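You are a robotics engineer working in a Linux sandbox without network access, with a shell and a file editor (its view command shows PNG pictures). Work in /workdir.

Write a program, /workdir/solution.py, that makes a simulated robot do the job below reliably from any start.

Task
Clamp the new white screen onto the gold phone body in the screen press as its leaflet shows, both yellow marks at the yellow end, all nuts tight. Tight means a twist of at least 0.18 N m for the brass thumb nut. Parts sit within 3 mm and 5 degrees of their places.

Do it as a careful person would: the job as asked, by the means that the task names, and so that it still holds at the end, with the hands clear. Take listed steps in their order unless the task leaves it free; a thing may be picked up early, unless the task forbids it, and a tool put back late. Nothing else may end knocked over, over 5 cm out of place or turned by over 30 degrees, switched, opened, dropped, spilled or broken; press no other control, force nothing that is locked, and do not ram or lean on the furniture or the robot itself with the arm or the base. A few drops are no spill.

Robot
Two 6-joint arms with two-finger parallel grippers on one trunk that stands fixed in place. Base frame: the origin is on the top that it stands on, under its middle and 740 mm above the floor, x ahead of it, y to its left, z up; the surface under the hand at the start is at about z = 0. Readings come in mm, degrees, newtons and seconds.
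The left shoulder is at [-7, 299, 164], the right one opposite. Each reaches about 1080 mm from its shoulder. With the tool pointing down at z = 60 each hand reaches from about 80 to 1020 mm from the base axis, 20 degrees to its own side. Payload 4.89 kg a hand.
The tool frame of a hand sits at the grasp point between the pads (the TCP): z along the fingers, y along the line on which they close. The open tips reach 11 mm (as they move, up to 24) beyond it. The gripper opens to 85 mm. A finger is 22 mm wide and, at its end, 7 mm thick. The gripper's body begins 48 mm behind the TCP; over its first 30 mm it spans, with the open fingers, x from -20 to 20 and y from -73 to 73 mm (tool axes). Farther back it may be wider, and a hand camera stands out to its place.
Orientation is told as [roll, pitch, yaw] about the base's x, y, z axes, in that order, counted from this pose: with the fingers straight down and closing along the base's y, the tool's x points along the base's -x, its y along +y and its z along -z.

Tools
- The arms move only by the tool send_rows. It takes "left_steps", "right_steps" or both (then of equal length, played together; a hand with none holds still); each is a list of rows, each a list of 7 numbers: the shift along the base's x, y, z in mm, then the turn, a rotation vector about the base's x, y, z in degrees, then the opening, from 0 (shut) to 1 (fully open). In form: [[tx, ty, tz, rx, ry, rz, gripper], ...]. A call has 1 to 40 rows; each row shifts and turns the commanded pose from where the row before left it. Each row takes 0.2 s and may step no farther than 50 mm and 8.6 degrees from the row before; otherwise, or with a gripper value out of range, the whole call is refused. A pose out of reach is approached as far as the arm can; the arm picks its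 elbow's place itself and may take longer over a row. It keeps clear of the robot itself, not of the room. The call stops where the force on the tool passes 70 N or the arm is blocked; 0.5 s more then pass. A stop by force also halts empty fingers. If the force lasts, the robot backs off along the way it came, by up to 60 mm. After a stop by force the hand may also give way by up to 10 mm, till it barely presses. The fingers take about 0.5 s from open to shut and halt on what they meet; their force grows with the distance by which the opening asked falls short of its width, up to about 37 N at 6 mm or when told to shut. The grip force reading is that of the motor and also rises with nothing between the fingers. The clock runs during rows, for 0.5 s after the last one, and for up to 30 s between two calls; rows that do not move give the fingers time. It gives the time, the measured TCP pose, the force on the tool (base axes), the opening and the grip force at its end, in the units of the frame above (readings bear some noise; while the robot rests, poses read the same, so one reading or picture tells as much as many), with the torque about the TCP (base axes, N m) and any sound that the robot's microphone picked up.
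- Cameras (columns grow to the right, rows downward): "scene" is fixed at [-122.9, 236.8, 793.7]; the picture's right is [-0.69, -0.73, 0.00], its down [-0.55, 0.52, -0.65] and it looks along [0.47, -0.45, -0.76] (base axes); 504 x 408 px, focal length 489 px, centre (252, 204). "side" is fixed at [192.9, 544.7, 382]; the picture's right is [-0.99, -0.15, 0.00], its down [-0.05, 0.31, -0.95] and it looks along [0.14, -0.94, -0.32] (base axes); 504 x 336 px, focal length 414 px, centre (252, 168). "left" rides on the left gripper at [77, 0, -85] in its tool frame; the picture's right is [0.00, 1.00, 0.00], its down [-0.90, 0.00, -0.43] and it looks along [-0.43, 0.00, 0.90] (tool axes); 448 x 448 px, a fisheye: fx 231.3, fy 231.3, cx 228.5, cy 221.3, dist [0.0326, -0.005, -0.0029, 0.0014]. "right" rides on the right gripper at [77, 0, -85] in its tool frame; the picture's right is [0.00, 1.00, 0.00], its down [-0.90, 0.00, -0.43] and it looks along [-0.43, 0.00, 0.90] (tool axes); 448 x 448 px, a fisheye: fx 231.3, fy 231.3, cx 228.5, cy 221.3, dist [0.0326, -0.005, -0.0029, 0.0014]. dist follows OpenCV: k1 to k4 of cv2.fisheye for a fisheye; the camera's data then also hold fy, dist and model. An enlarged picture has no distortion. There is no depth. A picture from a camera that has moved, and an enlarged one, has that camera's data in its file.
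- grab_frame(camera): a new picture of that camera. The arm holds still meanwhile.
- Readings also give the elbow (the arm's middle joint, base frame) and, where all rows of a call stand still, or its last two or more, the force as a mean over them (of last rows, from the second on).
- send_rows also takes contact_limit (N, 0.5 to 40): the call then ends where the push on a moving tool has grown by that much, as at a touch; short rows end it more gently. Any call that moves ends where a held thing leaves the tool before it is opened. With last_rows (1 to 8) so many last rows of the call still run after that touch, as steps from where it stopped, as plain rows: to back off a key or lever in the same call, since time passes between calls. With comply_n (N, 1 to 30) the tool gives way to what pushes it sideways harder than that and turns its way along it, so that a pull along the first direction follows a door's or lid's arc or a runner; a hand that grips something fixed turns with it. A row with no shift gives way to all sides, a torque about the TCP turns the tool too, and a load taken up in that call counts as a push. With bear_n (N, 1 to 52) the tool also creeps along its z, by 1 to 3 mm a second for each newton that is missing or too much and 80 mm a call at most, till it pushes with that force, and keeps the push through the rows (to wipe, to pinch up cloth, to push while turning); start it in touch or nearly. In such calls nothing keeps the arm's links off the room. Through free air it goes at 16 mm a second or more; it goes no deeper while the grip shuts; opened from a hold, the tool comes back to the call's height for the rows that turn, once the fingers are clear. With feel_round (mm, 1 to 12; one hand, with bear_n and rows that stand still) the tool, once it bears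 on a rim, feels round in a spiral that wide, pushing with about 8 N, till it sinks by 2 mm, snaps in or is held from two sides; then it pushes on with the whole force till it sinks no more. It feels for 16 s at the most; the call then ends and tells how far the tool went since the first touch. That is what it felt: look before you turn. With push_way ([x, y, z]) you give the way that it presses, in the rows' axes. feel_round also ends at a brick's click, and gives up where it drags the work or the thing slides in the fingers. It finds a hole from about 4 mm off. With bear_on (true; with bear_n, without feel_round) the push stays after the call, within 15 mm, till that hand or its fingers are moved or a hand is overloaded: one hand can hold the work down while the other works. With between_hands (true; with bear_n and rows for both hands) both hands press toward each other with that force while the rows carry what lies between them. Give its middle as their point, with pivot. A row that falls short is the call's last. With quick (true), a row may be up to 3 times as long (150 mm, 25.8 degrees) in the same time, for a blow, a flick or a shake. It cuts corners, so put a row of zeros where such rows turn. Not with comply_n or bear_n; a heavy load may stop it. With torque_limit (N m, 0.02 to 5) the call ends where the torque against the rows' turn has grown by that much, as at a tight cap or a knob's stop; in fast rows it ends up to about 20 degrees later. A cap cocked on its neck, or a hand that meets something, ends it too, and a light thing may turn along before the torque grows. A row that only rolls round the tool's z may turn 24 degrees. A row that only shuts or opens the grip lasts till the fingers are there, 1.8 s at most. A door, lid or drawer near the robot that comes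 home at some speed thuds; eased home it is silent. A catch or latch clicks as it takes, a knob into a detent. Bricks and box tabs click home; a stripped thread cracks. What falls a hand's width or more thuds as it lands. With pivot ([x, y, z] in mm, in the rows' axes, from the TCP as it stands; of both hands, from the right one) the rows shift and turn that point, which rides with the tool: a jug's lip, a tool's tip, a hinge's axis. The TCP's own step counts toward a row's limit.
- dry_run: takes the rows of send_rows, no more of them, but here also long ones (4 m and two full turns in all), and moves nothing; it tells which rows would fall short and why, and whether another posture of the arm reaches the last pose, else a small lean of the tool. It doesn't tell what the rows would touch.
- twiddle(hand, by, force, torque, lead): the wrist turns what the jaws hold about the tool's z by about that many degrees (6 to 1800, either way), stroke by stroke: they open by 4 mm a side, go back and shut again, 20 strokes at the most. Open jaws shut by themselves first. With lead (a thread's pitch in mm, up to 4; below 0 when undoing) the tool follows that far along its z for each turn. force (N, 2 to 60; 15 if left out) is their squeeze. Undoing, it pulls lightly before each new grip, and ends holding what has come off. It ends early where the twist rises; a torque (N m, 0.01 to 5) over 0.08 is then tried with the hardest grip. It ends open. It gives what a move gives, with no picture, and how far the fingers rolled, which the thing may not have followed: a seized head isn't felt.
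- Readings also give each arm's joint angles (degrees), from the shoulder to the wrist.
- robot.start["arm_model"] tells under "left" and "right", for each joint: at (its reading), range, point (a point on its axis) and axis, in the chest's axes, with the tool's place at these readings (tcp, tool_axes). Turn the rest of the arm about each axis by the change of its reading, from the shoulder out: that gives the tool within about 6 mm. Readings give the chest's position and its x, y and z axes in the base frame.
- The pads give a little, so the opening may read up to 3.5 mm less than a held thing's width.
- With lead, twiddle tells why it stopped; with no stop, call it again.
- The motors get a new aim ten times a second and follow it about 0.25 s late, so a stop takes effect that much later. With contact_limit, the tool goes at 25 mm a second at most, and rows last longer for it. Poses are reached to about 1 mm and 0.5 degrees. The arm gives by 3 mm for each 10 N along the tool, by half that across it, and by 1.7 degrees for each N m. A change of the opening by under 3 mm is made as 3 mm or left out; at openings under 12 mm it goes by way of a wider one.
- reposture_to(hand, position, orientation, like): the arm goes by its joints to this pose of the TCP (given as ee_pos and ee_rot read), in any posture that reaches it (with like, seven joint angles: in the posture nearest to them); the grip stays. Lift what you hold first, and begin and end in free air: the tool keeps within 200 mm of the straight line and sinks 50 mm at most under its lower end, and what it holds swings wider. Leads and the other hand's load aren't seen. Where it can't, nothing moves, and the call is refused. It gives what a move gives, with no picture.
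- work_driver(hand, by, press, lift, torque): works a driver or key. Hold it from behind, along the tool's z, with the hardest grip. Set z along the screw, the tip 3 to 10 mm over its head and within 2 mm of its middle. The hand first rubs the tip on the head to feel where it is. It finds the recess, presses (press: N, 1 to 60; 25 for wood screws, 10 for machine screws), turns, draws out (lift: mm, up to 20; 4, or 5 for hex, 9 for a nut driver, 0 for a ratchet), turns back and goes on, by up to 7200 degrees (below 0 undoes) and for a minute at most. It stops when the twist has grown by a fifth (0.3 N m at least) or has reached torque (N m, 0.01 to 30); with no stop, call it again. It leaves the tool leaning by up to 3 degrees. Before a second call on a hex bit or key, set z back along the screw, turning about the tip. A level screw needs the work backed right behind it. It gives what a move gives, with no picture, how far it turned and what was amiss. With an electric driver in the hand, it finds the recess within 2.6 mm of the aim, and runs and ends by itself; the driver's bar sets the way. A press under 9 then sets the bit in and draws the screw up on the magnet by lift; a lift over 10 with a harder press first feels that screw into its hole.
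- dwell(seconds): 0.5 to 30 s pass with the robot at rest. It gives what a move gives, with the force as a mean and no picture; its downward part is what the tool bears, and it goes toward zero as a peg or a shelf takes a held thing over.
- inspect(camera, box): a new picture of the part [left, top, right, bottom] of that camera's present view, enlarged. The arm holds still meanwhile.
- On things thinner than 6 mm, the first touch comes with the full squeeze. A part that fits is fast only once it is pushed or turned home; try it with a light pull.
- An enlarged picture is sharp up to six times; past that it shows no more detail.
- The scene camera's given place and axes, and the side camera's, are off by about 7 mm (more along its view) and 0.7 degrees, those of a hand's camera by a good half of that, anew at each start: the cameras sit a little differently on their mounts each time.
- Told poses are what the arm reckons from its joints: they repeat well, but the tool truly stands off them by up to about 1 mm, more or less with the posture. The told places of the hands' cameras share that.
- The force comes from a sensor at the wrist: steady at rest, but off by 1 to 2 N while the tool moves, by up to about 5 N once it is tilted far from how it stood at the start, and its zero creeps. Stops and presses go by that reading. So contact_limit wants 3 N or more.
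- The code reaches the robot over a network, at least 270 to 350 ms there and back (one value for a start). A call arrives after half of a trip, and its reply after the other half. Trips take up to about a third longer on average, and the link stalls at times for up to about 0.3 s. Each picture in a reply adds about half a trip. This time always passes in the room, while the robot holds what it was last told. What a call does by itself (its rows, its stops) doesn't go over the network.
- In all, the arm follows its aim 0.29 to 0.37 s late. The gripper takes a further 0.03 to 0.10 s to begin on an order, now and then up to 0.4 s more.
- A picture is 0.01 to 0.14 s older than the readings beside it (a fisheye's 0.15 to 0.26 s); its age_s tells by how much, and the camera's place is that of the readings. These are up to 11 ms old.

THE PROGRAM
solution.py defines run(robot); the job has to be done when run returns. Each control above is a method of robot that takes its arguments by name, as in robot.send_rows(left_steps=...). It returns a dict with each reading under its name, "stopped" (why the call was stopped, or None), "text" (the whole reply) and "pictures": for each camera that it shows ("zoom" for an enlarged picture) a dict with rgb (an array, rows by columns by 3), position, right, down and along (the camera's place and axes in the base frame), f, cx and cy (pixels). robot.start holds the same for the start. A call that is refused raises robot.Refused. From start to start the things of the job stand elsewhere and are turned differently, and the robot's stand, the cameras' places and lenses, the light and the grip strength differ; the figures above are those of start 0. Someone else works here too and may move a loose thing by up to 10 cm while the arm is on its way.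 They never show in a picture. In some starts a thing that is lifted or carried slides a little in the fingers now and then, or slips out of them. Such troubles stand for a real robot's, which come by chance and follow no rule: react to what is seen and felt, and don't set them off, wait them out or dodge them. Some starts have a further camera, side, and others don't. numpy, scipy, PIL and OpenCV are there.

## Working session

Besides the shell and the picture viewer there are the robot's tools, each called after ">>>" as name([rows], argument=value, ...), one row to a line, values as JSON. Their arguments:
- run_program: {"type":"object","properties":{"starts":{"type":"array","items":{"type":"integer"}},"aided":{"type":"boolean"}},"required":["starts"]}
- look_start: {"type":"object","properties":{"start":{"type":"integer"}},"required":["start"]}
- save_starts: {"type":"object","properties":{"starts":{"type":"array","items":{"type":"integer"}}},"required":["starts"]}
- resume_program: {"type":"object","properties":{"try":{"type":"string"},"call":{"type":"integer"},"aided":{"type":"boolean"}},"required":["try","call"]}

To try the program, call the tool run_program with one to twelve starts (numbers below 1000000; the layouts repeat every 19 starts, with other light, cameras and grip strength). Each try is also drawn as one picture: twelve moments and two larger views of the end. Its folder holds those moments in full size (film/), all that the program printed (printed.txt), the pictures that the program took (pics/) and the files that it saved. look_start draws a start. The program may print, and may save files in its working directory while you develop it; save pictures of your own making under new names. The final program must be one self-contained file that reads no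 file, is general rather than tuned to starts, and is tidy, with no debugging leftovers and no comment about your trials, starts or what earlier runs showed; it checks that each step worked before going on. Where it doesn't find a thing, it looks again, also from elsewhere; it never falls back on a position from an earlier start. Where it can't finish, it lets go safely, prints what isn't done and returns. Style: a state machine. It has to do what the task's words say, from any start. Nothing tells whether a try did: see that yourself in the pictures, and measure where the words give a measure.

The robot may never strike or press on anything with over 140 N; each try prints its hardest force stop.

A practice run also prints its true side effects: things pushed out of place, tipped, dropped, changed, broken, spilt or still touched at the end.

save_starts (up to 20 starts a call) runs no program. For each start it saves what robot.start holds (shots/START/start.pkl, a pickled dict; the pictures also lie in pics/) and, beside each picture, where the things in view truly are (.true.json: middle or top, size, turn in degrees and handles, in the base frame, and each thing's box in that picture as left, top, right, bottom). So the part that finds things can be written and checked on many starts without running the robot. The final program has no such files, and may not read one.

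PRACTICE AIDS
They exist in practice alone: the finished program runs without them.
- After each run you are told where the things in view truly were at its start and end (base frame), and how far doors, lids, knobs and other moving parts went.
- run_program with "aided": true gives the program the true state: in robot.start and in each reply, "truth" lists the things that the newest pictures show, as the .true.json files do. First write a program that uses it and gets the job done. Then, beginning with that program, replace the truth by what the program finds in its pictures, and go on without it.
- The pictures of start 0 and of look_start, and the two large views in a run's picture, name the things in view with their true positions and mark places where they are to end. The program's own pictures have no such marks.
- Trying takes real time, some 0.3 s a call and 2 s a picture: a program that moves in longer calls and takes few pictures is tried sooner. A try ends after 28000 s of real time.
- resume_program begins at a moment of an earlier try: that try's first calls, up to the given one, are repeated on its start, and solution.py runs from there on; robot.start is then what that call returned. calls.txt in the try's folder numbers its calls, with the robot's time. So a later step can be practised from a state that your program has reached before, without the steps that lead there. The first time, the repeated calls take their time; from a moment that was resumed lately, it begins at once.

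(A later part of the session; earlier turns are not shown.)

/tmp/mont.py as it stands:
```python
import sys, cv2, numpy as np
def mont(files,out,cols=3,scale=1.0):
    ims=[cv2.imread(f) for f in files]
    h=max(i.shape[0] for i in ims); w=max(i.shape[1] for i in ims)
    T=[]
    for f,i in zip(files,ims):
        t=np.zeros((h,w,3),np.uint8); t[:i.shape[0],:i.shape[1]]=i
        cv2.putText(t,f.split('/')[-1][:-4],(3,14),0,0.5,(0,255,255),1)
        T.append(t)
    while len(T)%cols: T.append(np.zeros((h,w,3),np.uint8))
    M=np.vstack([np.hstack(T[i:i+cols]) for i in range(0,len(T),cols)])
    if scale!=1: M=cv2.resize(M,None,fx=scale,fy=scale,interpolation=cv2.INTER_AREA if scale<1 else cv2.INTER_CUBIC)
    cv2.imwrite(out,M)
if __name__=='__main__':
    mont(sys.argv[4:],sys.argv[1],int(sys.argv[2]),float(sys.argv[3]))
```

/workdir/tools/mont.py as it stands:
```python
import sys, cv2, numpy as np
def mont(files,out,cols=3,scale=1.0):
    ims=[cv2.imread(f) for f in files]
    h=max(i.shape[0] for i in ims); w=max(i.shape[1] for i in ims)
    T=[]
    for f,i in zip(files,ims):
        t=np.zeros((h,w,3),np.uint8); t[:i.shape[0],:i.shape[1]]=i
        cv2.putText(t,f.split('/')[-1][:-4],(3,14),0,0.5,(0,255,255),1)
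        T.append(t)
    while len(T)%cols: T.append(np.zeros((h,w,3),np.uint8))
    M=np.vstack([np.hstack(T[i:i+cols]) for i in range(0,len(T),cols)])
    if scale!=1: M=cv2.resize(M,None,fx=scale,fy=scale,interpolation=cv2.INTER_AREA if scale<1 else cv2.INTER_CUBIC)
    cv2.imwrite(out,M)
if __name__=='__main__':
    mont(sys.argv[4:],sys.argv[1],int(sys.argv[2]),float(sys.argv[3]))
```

>>> run_program(starts=[0], aided=true)

```text
start 0: the program ran to its end; ended at 96 s after 189 calls; force stops 0; side effects: none; picture: runs/006_start0/film.png
truly, at the start (base frame, mm): gold phone body middle [184.0, -25.0, 4.0], turned 69.0 degrees; new white screen middle [262.0, -216.0, 15.0], turned -102.0 degrees; red pressure plate middle [445.0, -241.0, 17.0], turned -3.0 degrees; orange buffer middle [113.0, -260.0, 8.0], turned 50.0 degrees; orange buffer middle [301.0, -443.0, 8.0], turned -139.0 degrees; orange buffer middle [499.0, -448.0, 8.0], turned -133.0 degrees; orange buffer middle [198.0, -284.0, 8.0], turned -59.0 degrees; brass thumb nut middle [275.0, -348.0, 7.0], turned 87.0 degrees; brass thumb nut middle [371.0, -421.0, 7.0], turned 67.0 degrees; brass thumb nut middle [348.0, -336.0, 7.0], turned 21.0 degrees; brass thumb nut middle [427.0, -385.0, 7.0], turned -118.0 degrees; screen press leaflet middle [619.0, -195.0, 133.0], turned -90.0 degrees; folded orange t-shirt middle [270.0, -712.0, 29.0], turned -89.0 degrees; folded orange t-shirt middle [277.0, -709.0, 9.0], turned -91.0 degrees; rear housing middle [356.0, 220.0, 14.0], turned -90.0 degrees; bar phone leaflet middle [620.0, 365.0, 133.0], turned -90.0 degrees
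truly, at the end (base frame, mm): gold phone body middle [184.0, -25.0, 4.0], turned 69.0 degrees; new white screen middle [262.0, -216.0, 15.0], turned -102.0 degrees; red pressure plate middle [445.0, -241.0, 17.0], turned -3.0 degrees; orange buffer middle [113.0, -260.0, 8.0], turned 50.0 degrees; orange buffer middle [301.0, -443.0, 8.0], turned -139.0 degrees; orange buffer middle [499.0, -448.0, 8.0], turned -133.0 degrees; orange buffer middle [198.0, -284.0, 8.0], turned -59.0 degrees; brass thumb nut middle [275.0, -348.0, 7.0], turned 87.0 degrees; brass thumb nut middle [371.0, -421.0, 7.0], turned 67.0 degrees; brass thumb nut middle [348.0, -336.0, 7.0], turned 21.0 degrees; brass thumb nut middle [427.0, -385.0, 7.0], turned -118.0 degrees; screen rest middle [262.0, -216.0, 7.0], turned -102.0 degrees; rear housing middle [356.0, 220.0, 14.0], turned -90.0 degrees; new display middle [281.0, 360.0, 3.0], turned -90.0 degrees; steel inner frame middle [416.0, 345.0, 4.0], turned -90.0 degrees; screen press leaflet middle [619.0, -195.0, 133.0], turned -90.0 degrees
d meet the other arm; short by 92.0 mm and 0.0']
[189, -443] [' 2: the arm would meet the other arm; short by 68.0 mm and 0.0', ' 2: the arm would meet the other arm; short by 43.0 mm and 0.0', ' 2: the arm would meet the other arm; short by 95.0 mm and 0.0']
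[219, -440] [' 2: the arm would meet the other arm; short by 23.0 mm and 0.0', ' 2: the arm would meet the other arm; short by 20.0 mm and 0.0', ' 2: the arm would meet the other arm; short by 61.0 mm and 0.0']
[247, -448] [' the arm would meet the other arm; short by 3.0 mm and 0.0 deg', ' 2: the arm would meet the other arm; short by 14.0 mm and 0.0', ' 2: the arm would meet the other arm; short by 44.0 mm and 0.0']
[137, -341] [' 2: the arm would meet the other arm; short by 19.0 mm and 0.0', ' 2: the arm would meet the other arm; short by 20.0 mm and 0.0', ' 2: the arm would meet the other arm; short by 39.0 mm and 0.0']
[99, -297] [' the arm would meet the other arm; short by 80.0 mm and 0.0 de', ' 2: the arm would meet the other arm; short by 8.0 mm and 0.0 ', ' 2: the arm would meet the other arm; short by 9.0 mm and 0.0 ']
[153, -273] ['ok', 'ok', 'ok']
[226, -428] [' 2: the arm would meet the other arm; short by 8.0 mm and 0.0 ', ' 2: the arm would meet the other arm; short by 8.0 mm and 0.0 ', ' 2: the arm would meet the other arm; short by 46.0 mm and 0.0']
[205, -444] [' 2: the arm would meet the other arm; short by 50.0 mm and 0.0', ' 2: the arm would meet the other arm; short by 29.0 mm and 0.0', ' 2: the arm would meet the other arm; short by 81.0 mm and 0.0']
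[176, -255] ['ok', 'ok', 'ok']
[229, -363] ['ok', 'ok', ' 2: the arm would meet the other arm; short by 4.0 mm and 0.0 ']
go [350   0 350] t 81.3 [349.5, 0.3, 349.8] [-0.2, 0.1, -90.2] F [0.2, -0.1, 0.3] T [-0.01, 0.02, 0.0] w 85.2 0.1 [40.1, 0.1, 0.0, 89.5, 89.3, 90.0, -50.0] None
go [ 250 -100  350] t 83.1 [250.3, -99.3, 350.0] [0.0, -0.1, -100.1] F [0.1, 0.4, 0.7] T [-0.06, 0.03, 0.01] w 85.2 0.1 [55.8, 6.0, 0.0, 83.2, 89.3, 89.9, -44.3] None
go [ 250 -100  350] t 86.3 [250.2, -100.4, 349.9] [0.1, -0.4, -169.9] F [0.2, 0.3, 0.1] T [-0.03, 0.03, 0.01] w 85.2 0.0 [55.7, 6.2, 0.0, 82.9, 89.1, 89.6, -114.2] None
go [250   0 180] t 92.0 [250.7, 0.7, 180.0] [0.2, 0.2, -0.1] F [0.2, 0.3, 0.5] T [-0.05, 0.02, 0.01] w 85.2 0.1 [48.6, -1.8, 0.0, 116.9, 114.8, 89.9, 48.5] None
go [250   0 180] t 95.7 [249.4, -0.7, 179.7] [0.0, -0.1, -90.0] F [0.5, 0.4, 0.2] T [-0.06, 0.06, 0.0] w 85.2 0.0 [48.8, -1.8, 0.0, 117.1, 115.3, 89.9, -41.1] None
```

```bash
cd /workdir; d=$(ls -d runs/* | tail -1); grep -v '^go' $d/printed.txt | sed "s/the arm would meet the robot's body/BODY/g; s/ and 0.0 degrees//g; s/short by //g" | cut -c1-200; python3 tools/mont.py pics/m.png 4 1 $(ls $d/pics/*.png | grep -v 000_)
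```

```text
lean 0 yaw 0 [(240, "row 4 (row 4: BODY; 24.0 mm and 0.0")]
lean 0 yaw -60 [(240, "row 4 (row 4: BODY; 24.0 mm and 0.0")]
lean 0 yaw -120 [(240, "row 4 (row 4: BODY; 24.0 mm and 0.0")]
lean 0 yaw 60 [(240, "row 4 (row 4: BODY; 24.0 mm and 0.0")]
lean 0 yaw 120 [(240, "row 4 (row 4: BODY; 24.0 mm and 0.0")]
lean 15 yaw 0 [(180, "row 4 (row 4: BODY; 4.0 mm and 0.0 ")]
lean 15 yaw -40 [(195, "row 3, 4 (row 3: BODY; 6.0 mm and 0")]
lean 15 yaw 40 [(195, "row 4 (row 4: BODY; 13.0 mm and 0.0")]
lean 30 yaw 0 [(120, "row 3, 4 (row 3: BODY; 6.0 mm and 0")]
lean 30 yaw -40 [(160, "row 3, 4 (row 3: BODY; 11.0 mm and ")]
lean 30 yaw 40 [(140, "row 4 (row 4: BODY; 11.0 mm and 0.0")]
lean 45 yaw 0 [(100, "row 3, 4 (row 3: BODY; 4.0 mm and 0")]
lean 45 yaw -40 [(140, "row 4 (row 4: BODY; 42.0 mm and 0.0")]
lean 45 yaw 40 [(120, "row 3, 4 (row 3: BODY; 12.0 mm and ")]
100 row 2 (row 2: BODY; 100.0 mm and 0.
150 row 2 (row 2: BODY; 103.0 mm and 0.
200 row 2 (row 2: BODY; 104.0 mm and 0.
300 row 2 (row 2: BODY; 95.0 mm and 0.0
pole 20 0 row 2 (row 2: BODY; 111.0 mm and 0. | row 3 (row 3: BODY; 102.0 mm and 0.
pole 20 90 row 2 (row 2: BODY; 114.0 mm and 0. | row 3 (row 3: BODY; 65.0 mm and 0.0
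pole 100 0 row 2 (row 2: BODY; 92.0 mm and 0.0 | row 3 (row 3: BODY; 66.0 mm and 0.0
pole 100 90 row 2 (row 2: BODY; 84.0 mm and 0.0 | row 3 (row 3: BODY; 45.0 mm and 0.0
pole 200 0 row 2 (row 2: BODY; 69.0 mm and 0.0 | row 3 (row 3: BODY; 33.0 mm and 0.0
pole 200 90 row 2 (row 2: BODY; 61.0 mm and 0.0 | row 3 (row 3: BODY; 33.0 mm and 0.0
pole 300 0 row 2 (row 2: BODY; 44.0 mm and 0.0 | row 3 (row 3: BODY; 23.0 mm and 0.0
pole 300 90 row 2 (row 2: BODY; 37.0 mm and 0.0 | ok
[165, -400] [' 2: the arm would meet the other arm; 74.0 mm and 0.0', ' 2: the arm would meet the other arm; 87.0 mm and 0.0', ' 2: the arm would meet the other arm; 89.0 mm and 0.0']
[171, -421] [' 2: the arm would meet the other arm; 96.0 mm and 0.0', ' 2: the arm would meet the other arm; 105.0 mm and 0.', ' 2: the arm would meet the other arm; 105.0 mm and 0.']
[189, -443] [' 2: the arm would meet the other arm; 115.0 mm and 0.', ' 2: the arm would meet the other arm; 116.0 mm and 0.', ' 2: the arm would meet the other arm; 118.0 mm and 0.']
[219, -440] [' 2: the arm would meet the other arm; 102.0 mm and 0.', ' 2: the arm would meet the other arm; 95.0 mm and 0.0', ' 2: the arm would meet the other arm; 97.0 mm and 0.0']
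[247, -448] [' 2: the arm would meet the other arm; 96.0 mm and 0.0', ' 2: the arm would meet the other arm; 93.0 mm and 0.0', ' 2: the arm would meet the other arm; 105.0 mm and 0.']
[137, -341] [' 2: the arm would meet the other arm; 28.0 mm and 0.0', ' 2: the arm would meet the other arm; 29.0 mm and 0.0', ' 2: the arm would meet the other arm; 47.0 mm and 0.0']
[99, -297] [' 2: the arm would meet the other arm; 7.0 mm and 0.0 ', ' 2: the arm would meet the other arm; 15.0 mm and 0.0', ' 2: the arm would meet the other arm; 15.0 mm and 0.0']
[153, -273] ['ok', 'ok', 'ok']
[226, -428] [' 2: the arm would meet the other arm; 88.0 mm and 0.0', ' 2: the arm would meet the other arm; 82.0 mm and 0.0', ' 2: the arm would meet the other arm; 82.0 mm and 0.0']
[205, -444] [' 2: the arm would meet the other arm; 110.0 mm and 0.', ' 2: the arm would meet the other arm; 109.0 mm and 0.', ' 2: the arm would meet the other arm; 109.0 mm and 0.']
[176, -255] ['ok', 'ok', 'ok']
[229, -363] [' 2: the arm would meet the other arm; 26.0 mm and 0.0', ' 2: the arm would meet the other arm; 22.0 mm and 0.0', ' 2: the arm would meet the other arm; 22.0 mm and 0.0']
[165, -400] [' 2: the arm would meet the other arm; 56.0 mm and 0.0', ' 2: the arm would meet the other arm; 47.0 mm and 0.0', ' 2: the arm would meet the other arm; 80.0 mm and 0.0']
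[171, -421] [' 2: the arm would meet the other arm; 68.0 mm and 0.0', ' 2: the arm would meet the other arm; 52.0 mm and 0.0', ' 2: the arm would meet the other arm; 92.0 mm and 0.0']
[189, -443] [' 2: the arm would meet the other arm; 68.0 mm and 0.0', ' 2: the arm would meet the other arm; 43.0 mm and 0.0', ' 2: the arm would meet the other arm; 95.0 mm and 0.0']
[219, -440] [' 2: the arm would meet the other arm; 23.0 mm and 0.0', ' 2: the arm would meet the other arm; 20.0 mm and 0.0', ' 2: the arm would meet the other arm; 61.0 mm and 0.0']
[247, -448] [' the arm would meet the other arm; 3.0 mm and 0.0 deg', ' 2: the arm would meet the other arm; 14.0 mm and 0.0', ' 2: the arm would meet the other arm; 44.0 mm and 0.0']
[137, -341] [' 2: the arm would meet the other arm; 19.0 mm and 0.0', ' 2: the arm would meet the other arm; 20.0 mm and 0.0', ' 2: the arm would meet the other arm; 39.0 mm and 0.0']
[99, -297] [' the arm would meet the other arm; 80.0 mm and 0.0 de', ' 2: the arm would meet the other arm; 8.0 mm and 0.0 ', ' 2: the arm would meet the other arm; 9.0 mm and 0.0 ']
[153, -273] ['ok', 'ok', 'ok']
[226, -428] [' 2: the arm would meet the other arm; 8.0 mm and 0.0 ', ' 2: the arm would meet the other arm; 8.0 mm and 0.0 ', ' 2: the arm would meet the other arm; 46.0 mm and 0.0']
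[205, -444] [' 2: the arm would meet the other arm; 50.0 mm and 0.0', ' 2: the arm would meet the other arm; 29.0 mm and 0.0', ' 2: the arm would meet the other arm; 81.0 mm and 0.0']
[176, -255] ['ok', 'ok', 'ok']
[229, -363] ['ok', 'ok', ' 2: the arm would meet the other arm; 4.0 mm and 0.0 ']
```

View /workdir/pics/m.png

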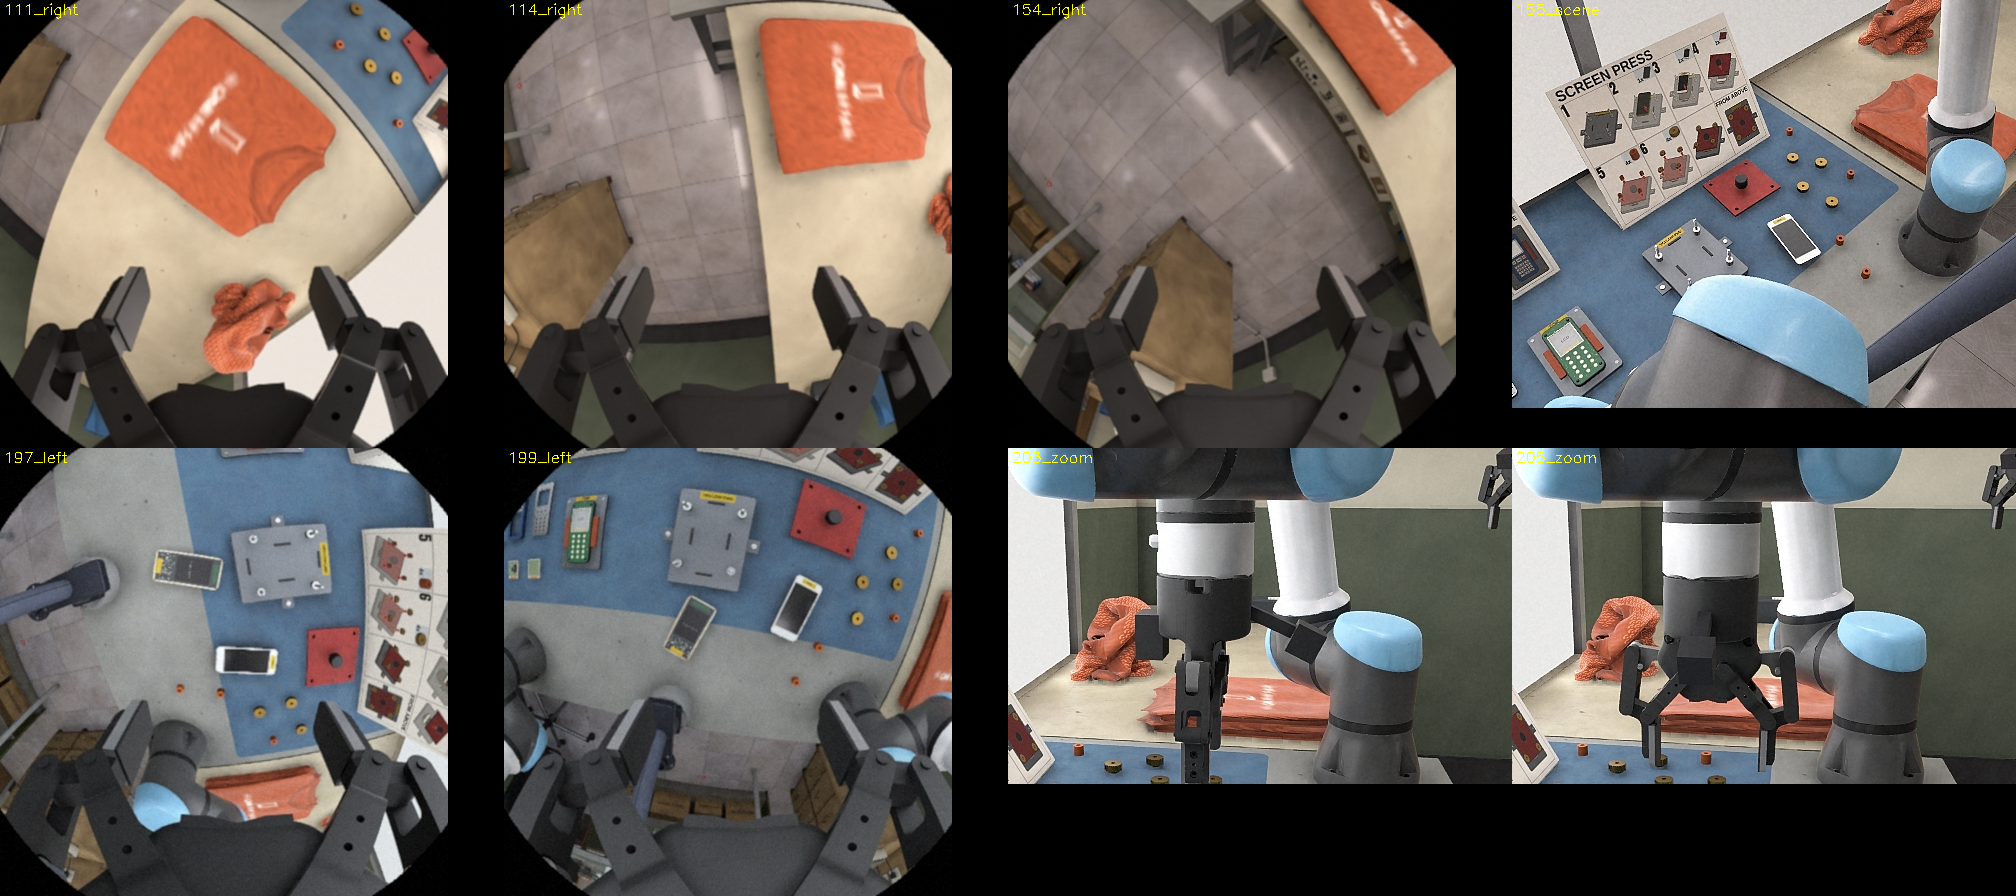

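```bash
mkdir -p /workdir/src; cd /workdir; cat > src/10_head.py <<'EOF'
"""Clamps the screen onto the phone body in the screen press.

The leaflet's order is: body, screen, pressure plate, four buffers, four thumb nuts.
Lengths are in mm, angles in degrees, forces in N. A pose is the vector
[x, y, z, roll, pitch, yaw]; a frame is a 4 x 4 matrix.
"""
import itertools

import cv2
import numpy as np
from scipy.optimize import least_squares
from scipy.spatial.transform import Rotation

EOF
cat > src/20_geom.py <<'EOF'

# ---------------------------------------------------------------- geometry

TOOL_DOWN = np.diag([-1.0, 1.0, -1.0, 1.0])
UP = np.array([0.0, 0.0, 1.0, 0.0, 0.0, 0.0])


class Trouble(Exception):
    """A step did not work out."""


def wrap(angle):
    return (angle + 180.0) % 360.0 - 180.0


def heading(vector):
    return float(np.degrees(np.arctan2(vector[1], vector[0])))


def direction(angle):
    return np.array([np.cos(np.radians(angle)), np.sin(np.radians(angle))])


def frame(pose):
    matrix = np.eye(4)
    matrix[:3, :3] = Rotation.from_euler("xyz", pose[3:], degrees=True).as_matrix()
    matrix[:3, 3] = pose[:3]
    return matrix


def pose_of(matrix):
    angles = Rotation.from_matrix(matrix[:3, :3]).as_euler("xyz", degrees=True)
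    return np.r_[matrix[:3, 3], angles]


def flat(x, y, z=0.0, yaw=0.0):
    return frame([x, y, z, 0.0, 0.0, yaw])


def yaw_of(matrix):
    return heading(matrix[:2, 0])


def tilt_of(matrix):
    return float(np.degrees(np.arccos(np.clip(matrix[2, 2], -1.0, 1.0))))


def moved(matrix, points):
    return np.asarray(points, float) @ matrix[:3, :3].T + matrix[:3, 3]


def inverse(matrix):
    return np.linalg.inv(matrix)

EOF
cat > src/30_arm.py <<'EOF'

# ---------------------------------------------------------------- arms

FULL_OPENING = 85.0
WRIST_LENGTH = 242.0
WRIST_OFFSET = 134.0
WRIST_LINK = 100.0
SHOULDER_HEIGHT = 164.0
ARM_REACH = 805.0
NEAREST_WRIST = 252.0
ROLL_LIMIT = 165.0


class Arm:
    """One arm with its gripper and hand camera. Poses are those of the TCP."""

    def __init__(self, robot, name):
        self.robot = robot
        self.name = name
        self.side = 1.0 if name == "right" else -1.0
        self.base = np.array(robot.start["arm_model"][name]["point"][0][:2], float)
        self.mount = np.zeros(6)
        self.read(robot.start)
        self.aim = self.pose.copy()
        self.opening = FULL_OPENING

    def read(self, reply):
        self.reply = reply
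        self.stopped = reply["stopped"]
        self.pose = self.unwound(np.r_[reply[self.name + "_ee_pos"], reply[self.name + "_ee_rot"]])
        self.force = np.array(reply[self.name + "_ft_force"], float)
        self.torque = np.array(reply[self.name + "_wrist_torque"], float)
        self.width = float(reply[self.name + "_width"])

    def wrist(self, pose):
        return moved(frame(pose), [0.0, 0.0, WRIST_LENGTH])

    def posture(self, pose):
        """Heading of the arm, the wrist's radius, the arm's stretch and the last joint's angle."""
        wrist = self.wrist(pose)
        radius = np.linalg.norm(wrist[:2] - self.base)
        swing = heading(wrist[:2] - self.base)
        swing -= self.side * np.degrees(np.arcsin(min(1.0, WRIST_OFFSET / max(radius, 1.0))))
        axes = frame(pose)[:3, :3]
        across = np.r_[direction(swing + 90.0), 0.0]
        link = np.cross(across, axes[:, 2])
        link /= np.linalg.norm(link)
        inner = wrist - WRIST_LINK * link - np.r_[self.base, SHOULDER_HEIGHT]
        stretch = np.hypot(inner[:2] @ direction(swing), inner[2])
        roll = np.degrees(np.arctan2(np.cross(link, axes[:, 0]) @ axes[:, 2], link @ axes[:, 0]))
        return swing, radius, stretch, roll

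    def unwound(self, pose):
        """The same pose, with the yaw that the last joint can turn to."""
        swing, _, _, roll = self.posture(pose)
        pose = np.array(pose, float)
        pose[5] = swing + roll + wrap(pose[5] - swing - roll)
        return pose

    def may_reach(self, pose):
        swing, radius, stretch, roll = self.posture(pose)
        return radius > NEAREST_WRIST and stretch < ARM_REACH and abs(roll) < ROLL_LIMIT and abs(swing) < 168.0

    def route(self, start, goal, height):
        """Waypoints up to the height, round the arm's own column, and down to the goal."""
        start, goal = self.unwound(start), self.unwound(goal)
        first, last = start.copy(), goal.copy()
        first[2], last[2] = max(start[2], height), max(goal[2], height)
        ends = [self.wrist(pose)[:2] - self.base for pose in (first, last)]
        angles = [heading(end) for end in ends]
        radii = [np.linalg.norm(end) for end in ends]
        count = int(abs(angles[1] - angles[0]) // 15.0) + 1
        points = [first]
        for share in np.arange(1, count) / count:
            pose = first + share * (last - first)
            radius = np.linalg.norm(ends[0] + share * (ends[1] - ends[0]))
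            radius = max(radius, min(330.0, radii[0] + share * (radii[1] - radii[0]) + 25.0))
            wrist = self.base + radius * direction(angles[0] + share * (angles[1] - angles[0]))
            pose[:2] += wrist - self.wrist(pose)[:2]
            points.append(pose)
        return points + [last, goal]

    def rows(self, points, step, turn):
        rows, before = [], self.aim
        for point in points:
            point = self.unwound(point)
            span = point - before
            count = int(np.ceil(max(np.linalg.norm(span[:3]) / step, np.linalg.norm(span[3:]) / turn) - 1e-6))
            poses = [before + span * k / count for k in range(count + 1)] if count else []
            for a, b in zip(poses, poses[1:]):
                spin = Rotation.from_matrix(frame(b)[:3, :3] @ frame(a)[:3, :3].T).as_rotvec(degrees=True)
                rows.append([*map(float, b[:3] - a[:3]), *map(float, spin), self.opening / FULL_OPENING])
            before = point
        return rows

    def still(self, count):
        return [[0.0] * 6 + [self.opening / FULL_OPENING]] * count

    def can_follow(self, points):
        rows = self.rows(points, 2000.0, 60.0)
        try:
            return not rows or "fall short" not in self.robot.dry_run(**{self.name + "_steps": rows})["text"]
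        except self.robot.Refused:
            return False

    def send(self, rows, **options):
        self.read(self.robot.send_rows(**{self.name + "_steps": rows}, **options))

    def follow(self, points, step=35.0, **options):
        """Moves through the points; tells whether the last one was reached without a stop."""
        rows = self.rows(points, step, 8.0) + self.still(1)
        for first in range(0, len(rows), 40):
            self.send(rows[first:first + 40], **options)
            if self.stopped:
                break
        goal = self.unwound(points[-1])
        arrived = not self.stopped and np.abs(self.pose - goal).max() < 6.0
        self.aim = goal if arrived else self.pose.copy()
        return arrived

    def go(self, points, step=35.0):
        if not self.follow(points, step):
            raise Trouble(f"the {self.name} arm did not arrive ({self.stopped})")

    def travel(self, goal, height):
        self.go(self.route(self.aim, goal, height))

    def set_opening(self, opening, rows=2):
        self.opening = float(np.clip(opening, 0.0, FULL_OPENING))
        self.send(self.still(rows))

    def view(self):
        return View(self.robot.grab_frame(camera=self.name)["pictures"][self.name], self)

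    def zoom(self, points):
        """An enlarged picture that holds these points."""
        camera = frame(self.pose) @ TOOL_DOWN @ CAMERA_IN_TOOL @ frame(self.mount)
        lens = self.robot.start["pictures"][self.name]
        pixels = project(lens, moved(inverse(camera), points))
        size = lens["rgb"].shape[0]
        low, high = np.clip(pixels.min(0), 0, size), np.clip(pixels.max(0), 0, size)
        side = int(np.clip((high - low).max(), size / 6.0, 0.75 * size))
        left, top = (int(v) for v in np.clip((low + high - side) / 2.0, 0, size - side))
        reply = self.robot.inspect(camera=self.name, box=[left, top, left + side, top + side])
        return View(reply["pictures"]["zoom"], self)

EOF
cat > src/40_view.py <<'EOF'

# ---------------------------------------------------------------- pictures

CAMERA_IN_TOOL = np.array([[0.0, -0.9026, -0.4305, 77.0],
                           [1.0, 0.0, 0.0, 0.0],
                           [0.0, -0.4305, 0.9026, -85.0],
                           [0.0, 0.0, 0.0, 1.0]])


def project(lens, points):
    """Pixels of points that are given in the camera's frame."""
    if lens.get("model") != "fisheye":
        plane = points[..., :2] / np.maximum(points[..., 2:], 1e-3)
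    else:
        radius = np.maximum(np.hypot(points[..., 0], points[..., 1]), 1e-9)
        angle = np.minimum(np.arctan2(radius, points[..., 2]), 1.5)
        bent = angle * np.polyval([*lens["dist"][::-1], 1.0], angle ** 2)
        plane = points[..., :2] * (bent / radius)[..., None]
    return plane * [lens["f"], lens.get("fy", lens["f"])] + [lens["cx"], lens["cy"]]


class View:
    """A picture of a hand camera, with the pose of the hand that took it."""

    def __init__(self, picture, arm):
        self.lens = picture
        self.arm = arm
        self.pose = arm.pose.copy()
        self.opening = arm.width
        self.told = np.eye(4)
        self.told[:3] = np.array([picture[key] for key in ("right", "down", "along", "position")], float).T

EOF
cat > tools/rec.py <<'EOF'

import pickle, time, traceback
class Rec:
    def __init__(s,robot):
        s._r=robot; s.start=robot.start; s.Refused=robot.Refused; s.log=[]; s.truth=robot.start.get('truth')
    def __getattr__(s,n):
        f=getattr(s._r,n)
        def g(**k):
            o=f(**k); s.log.append((n,k,o))
            if o.get('truth') is not None: s.truth=o['truth']
            return o
        return g
    def save(s): pickle.dump((s.start,s.log),open('log.pkl','wb'))
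def show(a,tag=''):
    print(tag,'t',a.reply['time'],a.pose.round(1).tolist(),'aim',(a.aim-a.pose).round(1).tolist(),'F',a.force.tolist(),'T',a.torque.tolist(),'w',a.width,a.reply[a.name+'_grasp_force'],a.stopped or '')
def run(robot):
    r=Rec(robot)
    try: exp(r)
    except Exception: traceback.print_exc(file=__import__('sys').stdout)
    r.save()
EOF
cat > mk.sh <<'EOF'
#!/bin/bash
# mk.sh [experiment.py] : builds solution.py
cd /workdir
cat src/*.py > main.py
if [ -n "$1" ]; then cat main.py tools/rec.py "$1" > solution.py; else cp main.py solution.py; fi
python3 -m py_compile solution.py && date
EOF
chmod +x mk.sh
cat > /tmp/e.py <<'EOF'
def exp(robot):
    L,R=Arm(robot,'left'),Arm(robot,'right')
    L.travel(np.array([400,430,380,0,0,0.]),380)
    for th,r in ((-65,380),(-5,400),(52,420)):
        p=np.r_[R.base+r*direction(th),330,0,0,th]
        R.travel(p,330); R.view()
        robot.inspect(camera='right',box=[74,0,374,300])
    print(R.posture(R.pose),R.reply['right_joint angles'],L.posture(L.pose),L.reply['left_joint angles'])
EOF
./mk.sh /tmp/e.py
```

```text
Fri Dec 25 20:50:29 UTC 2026
```

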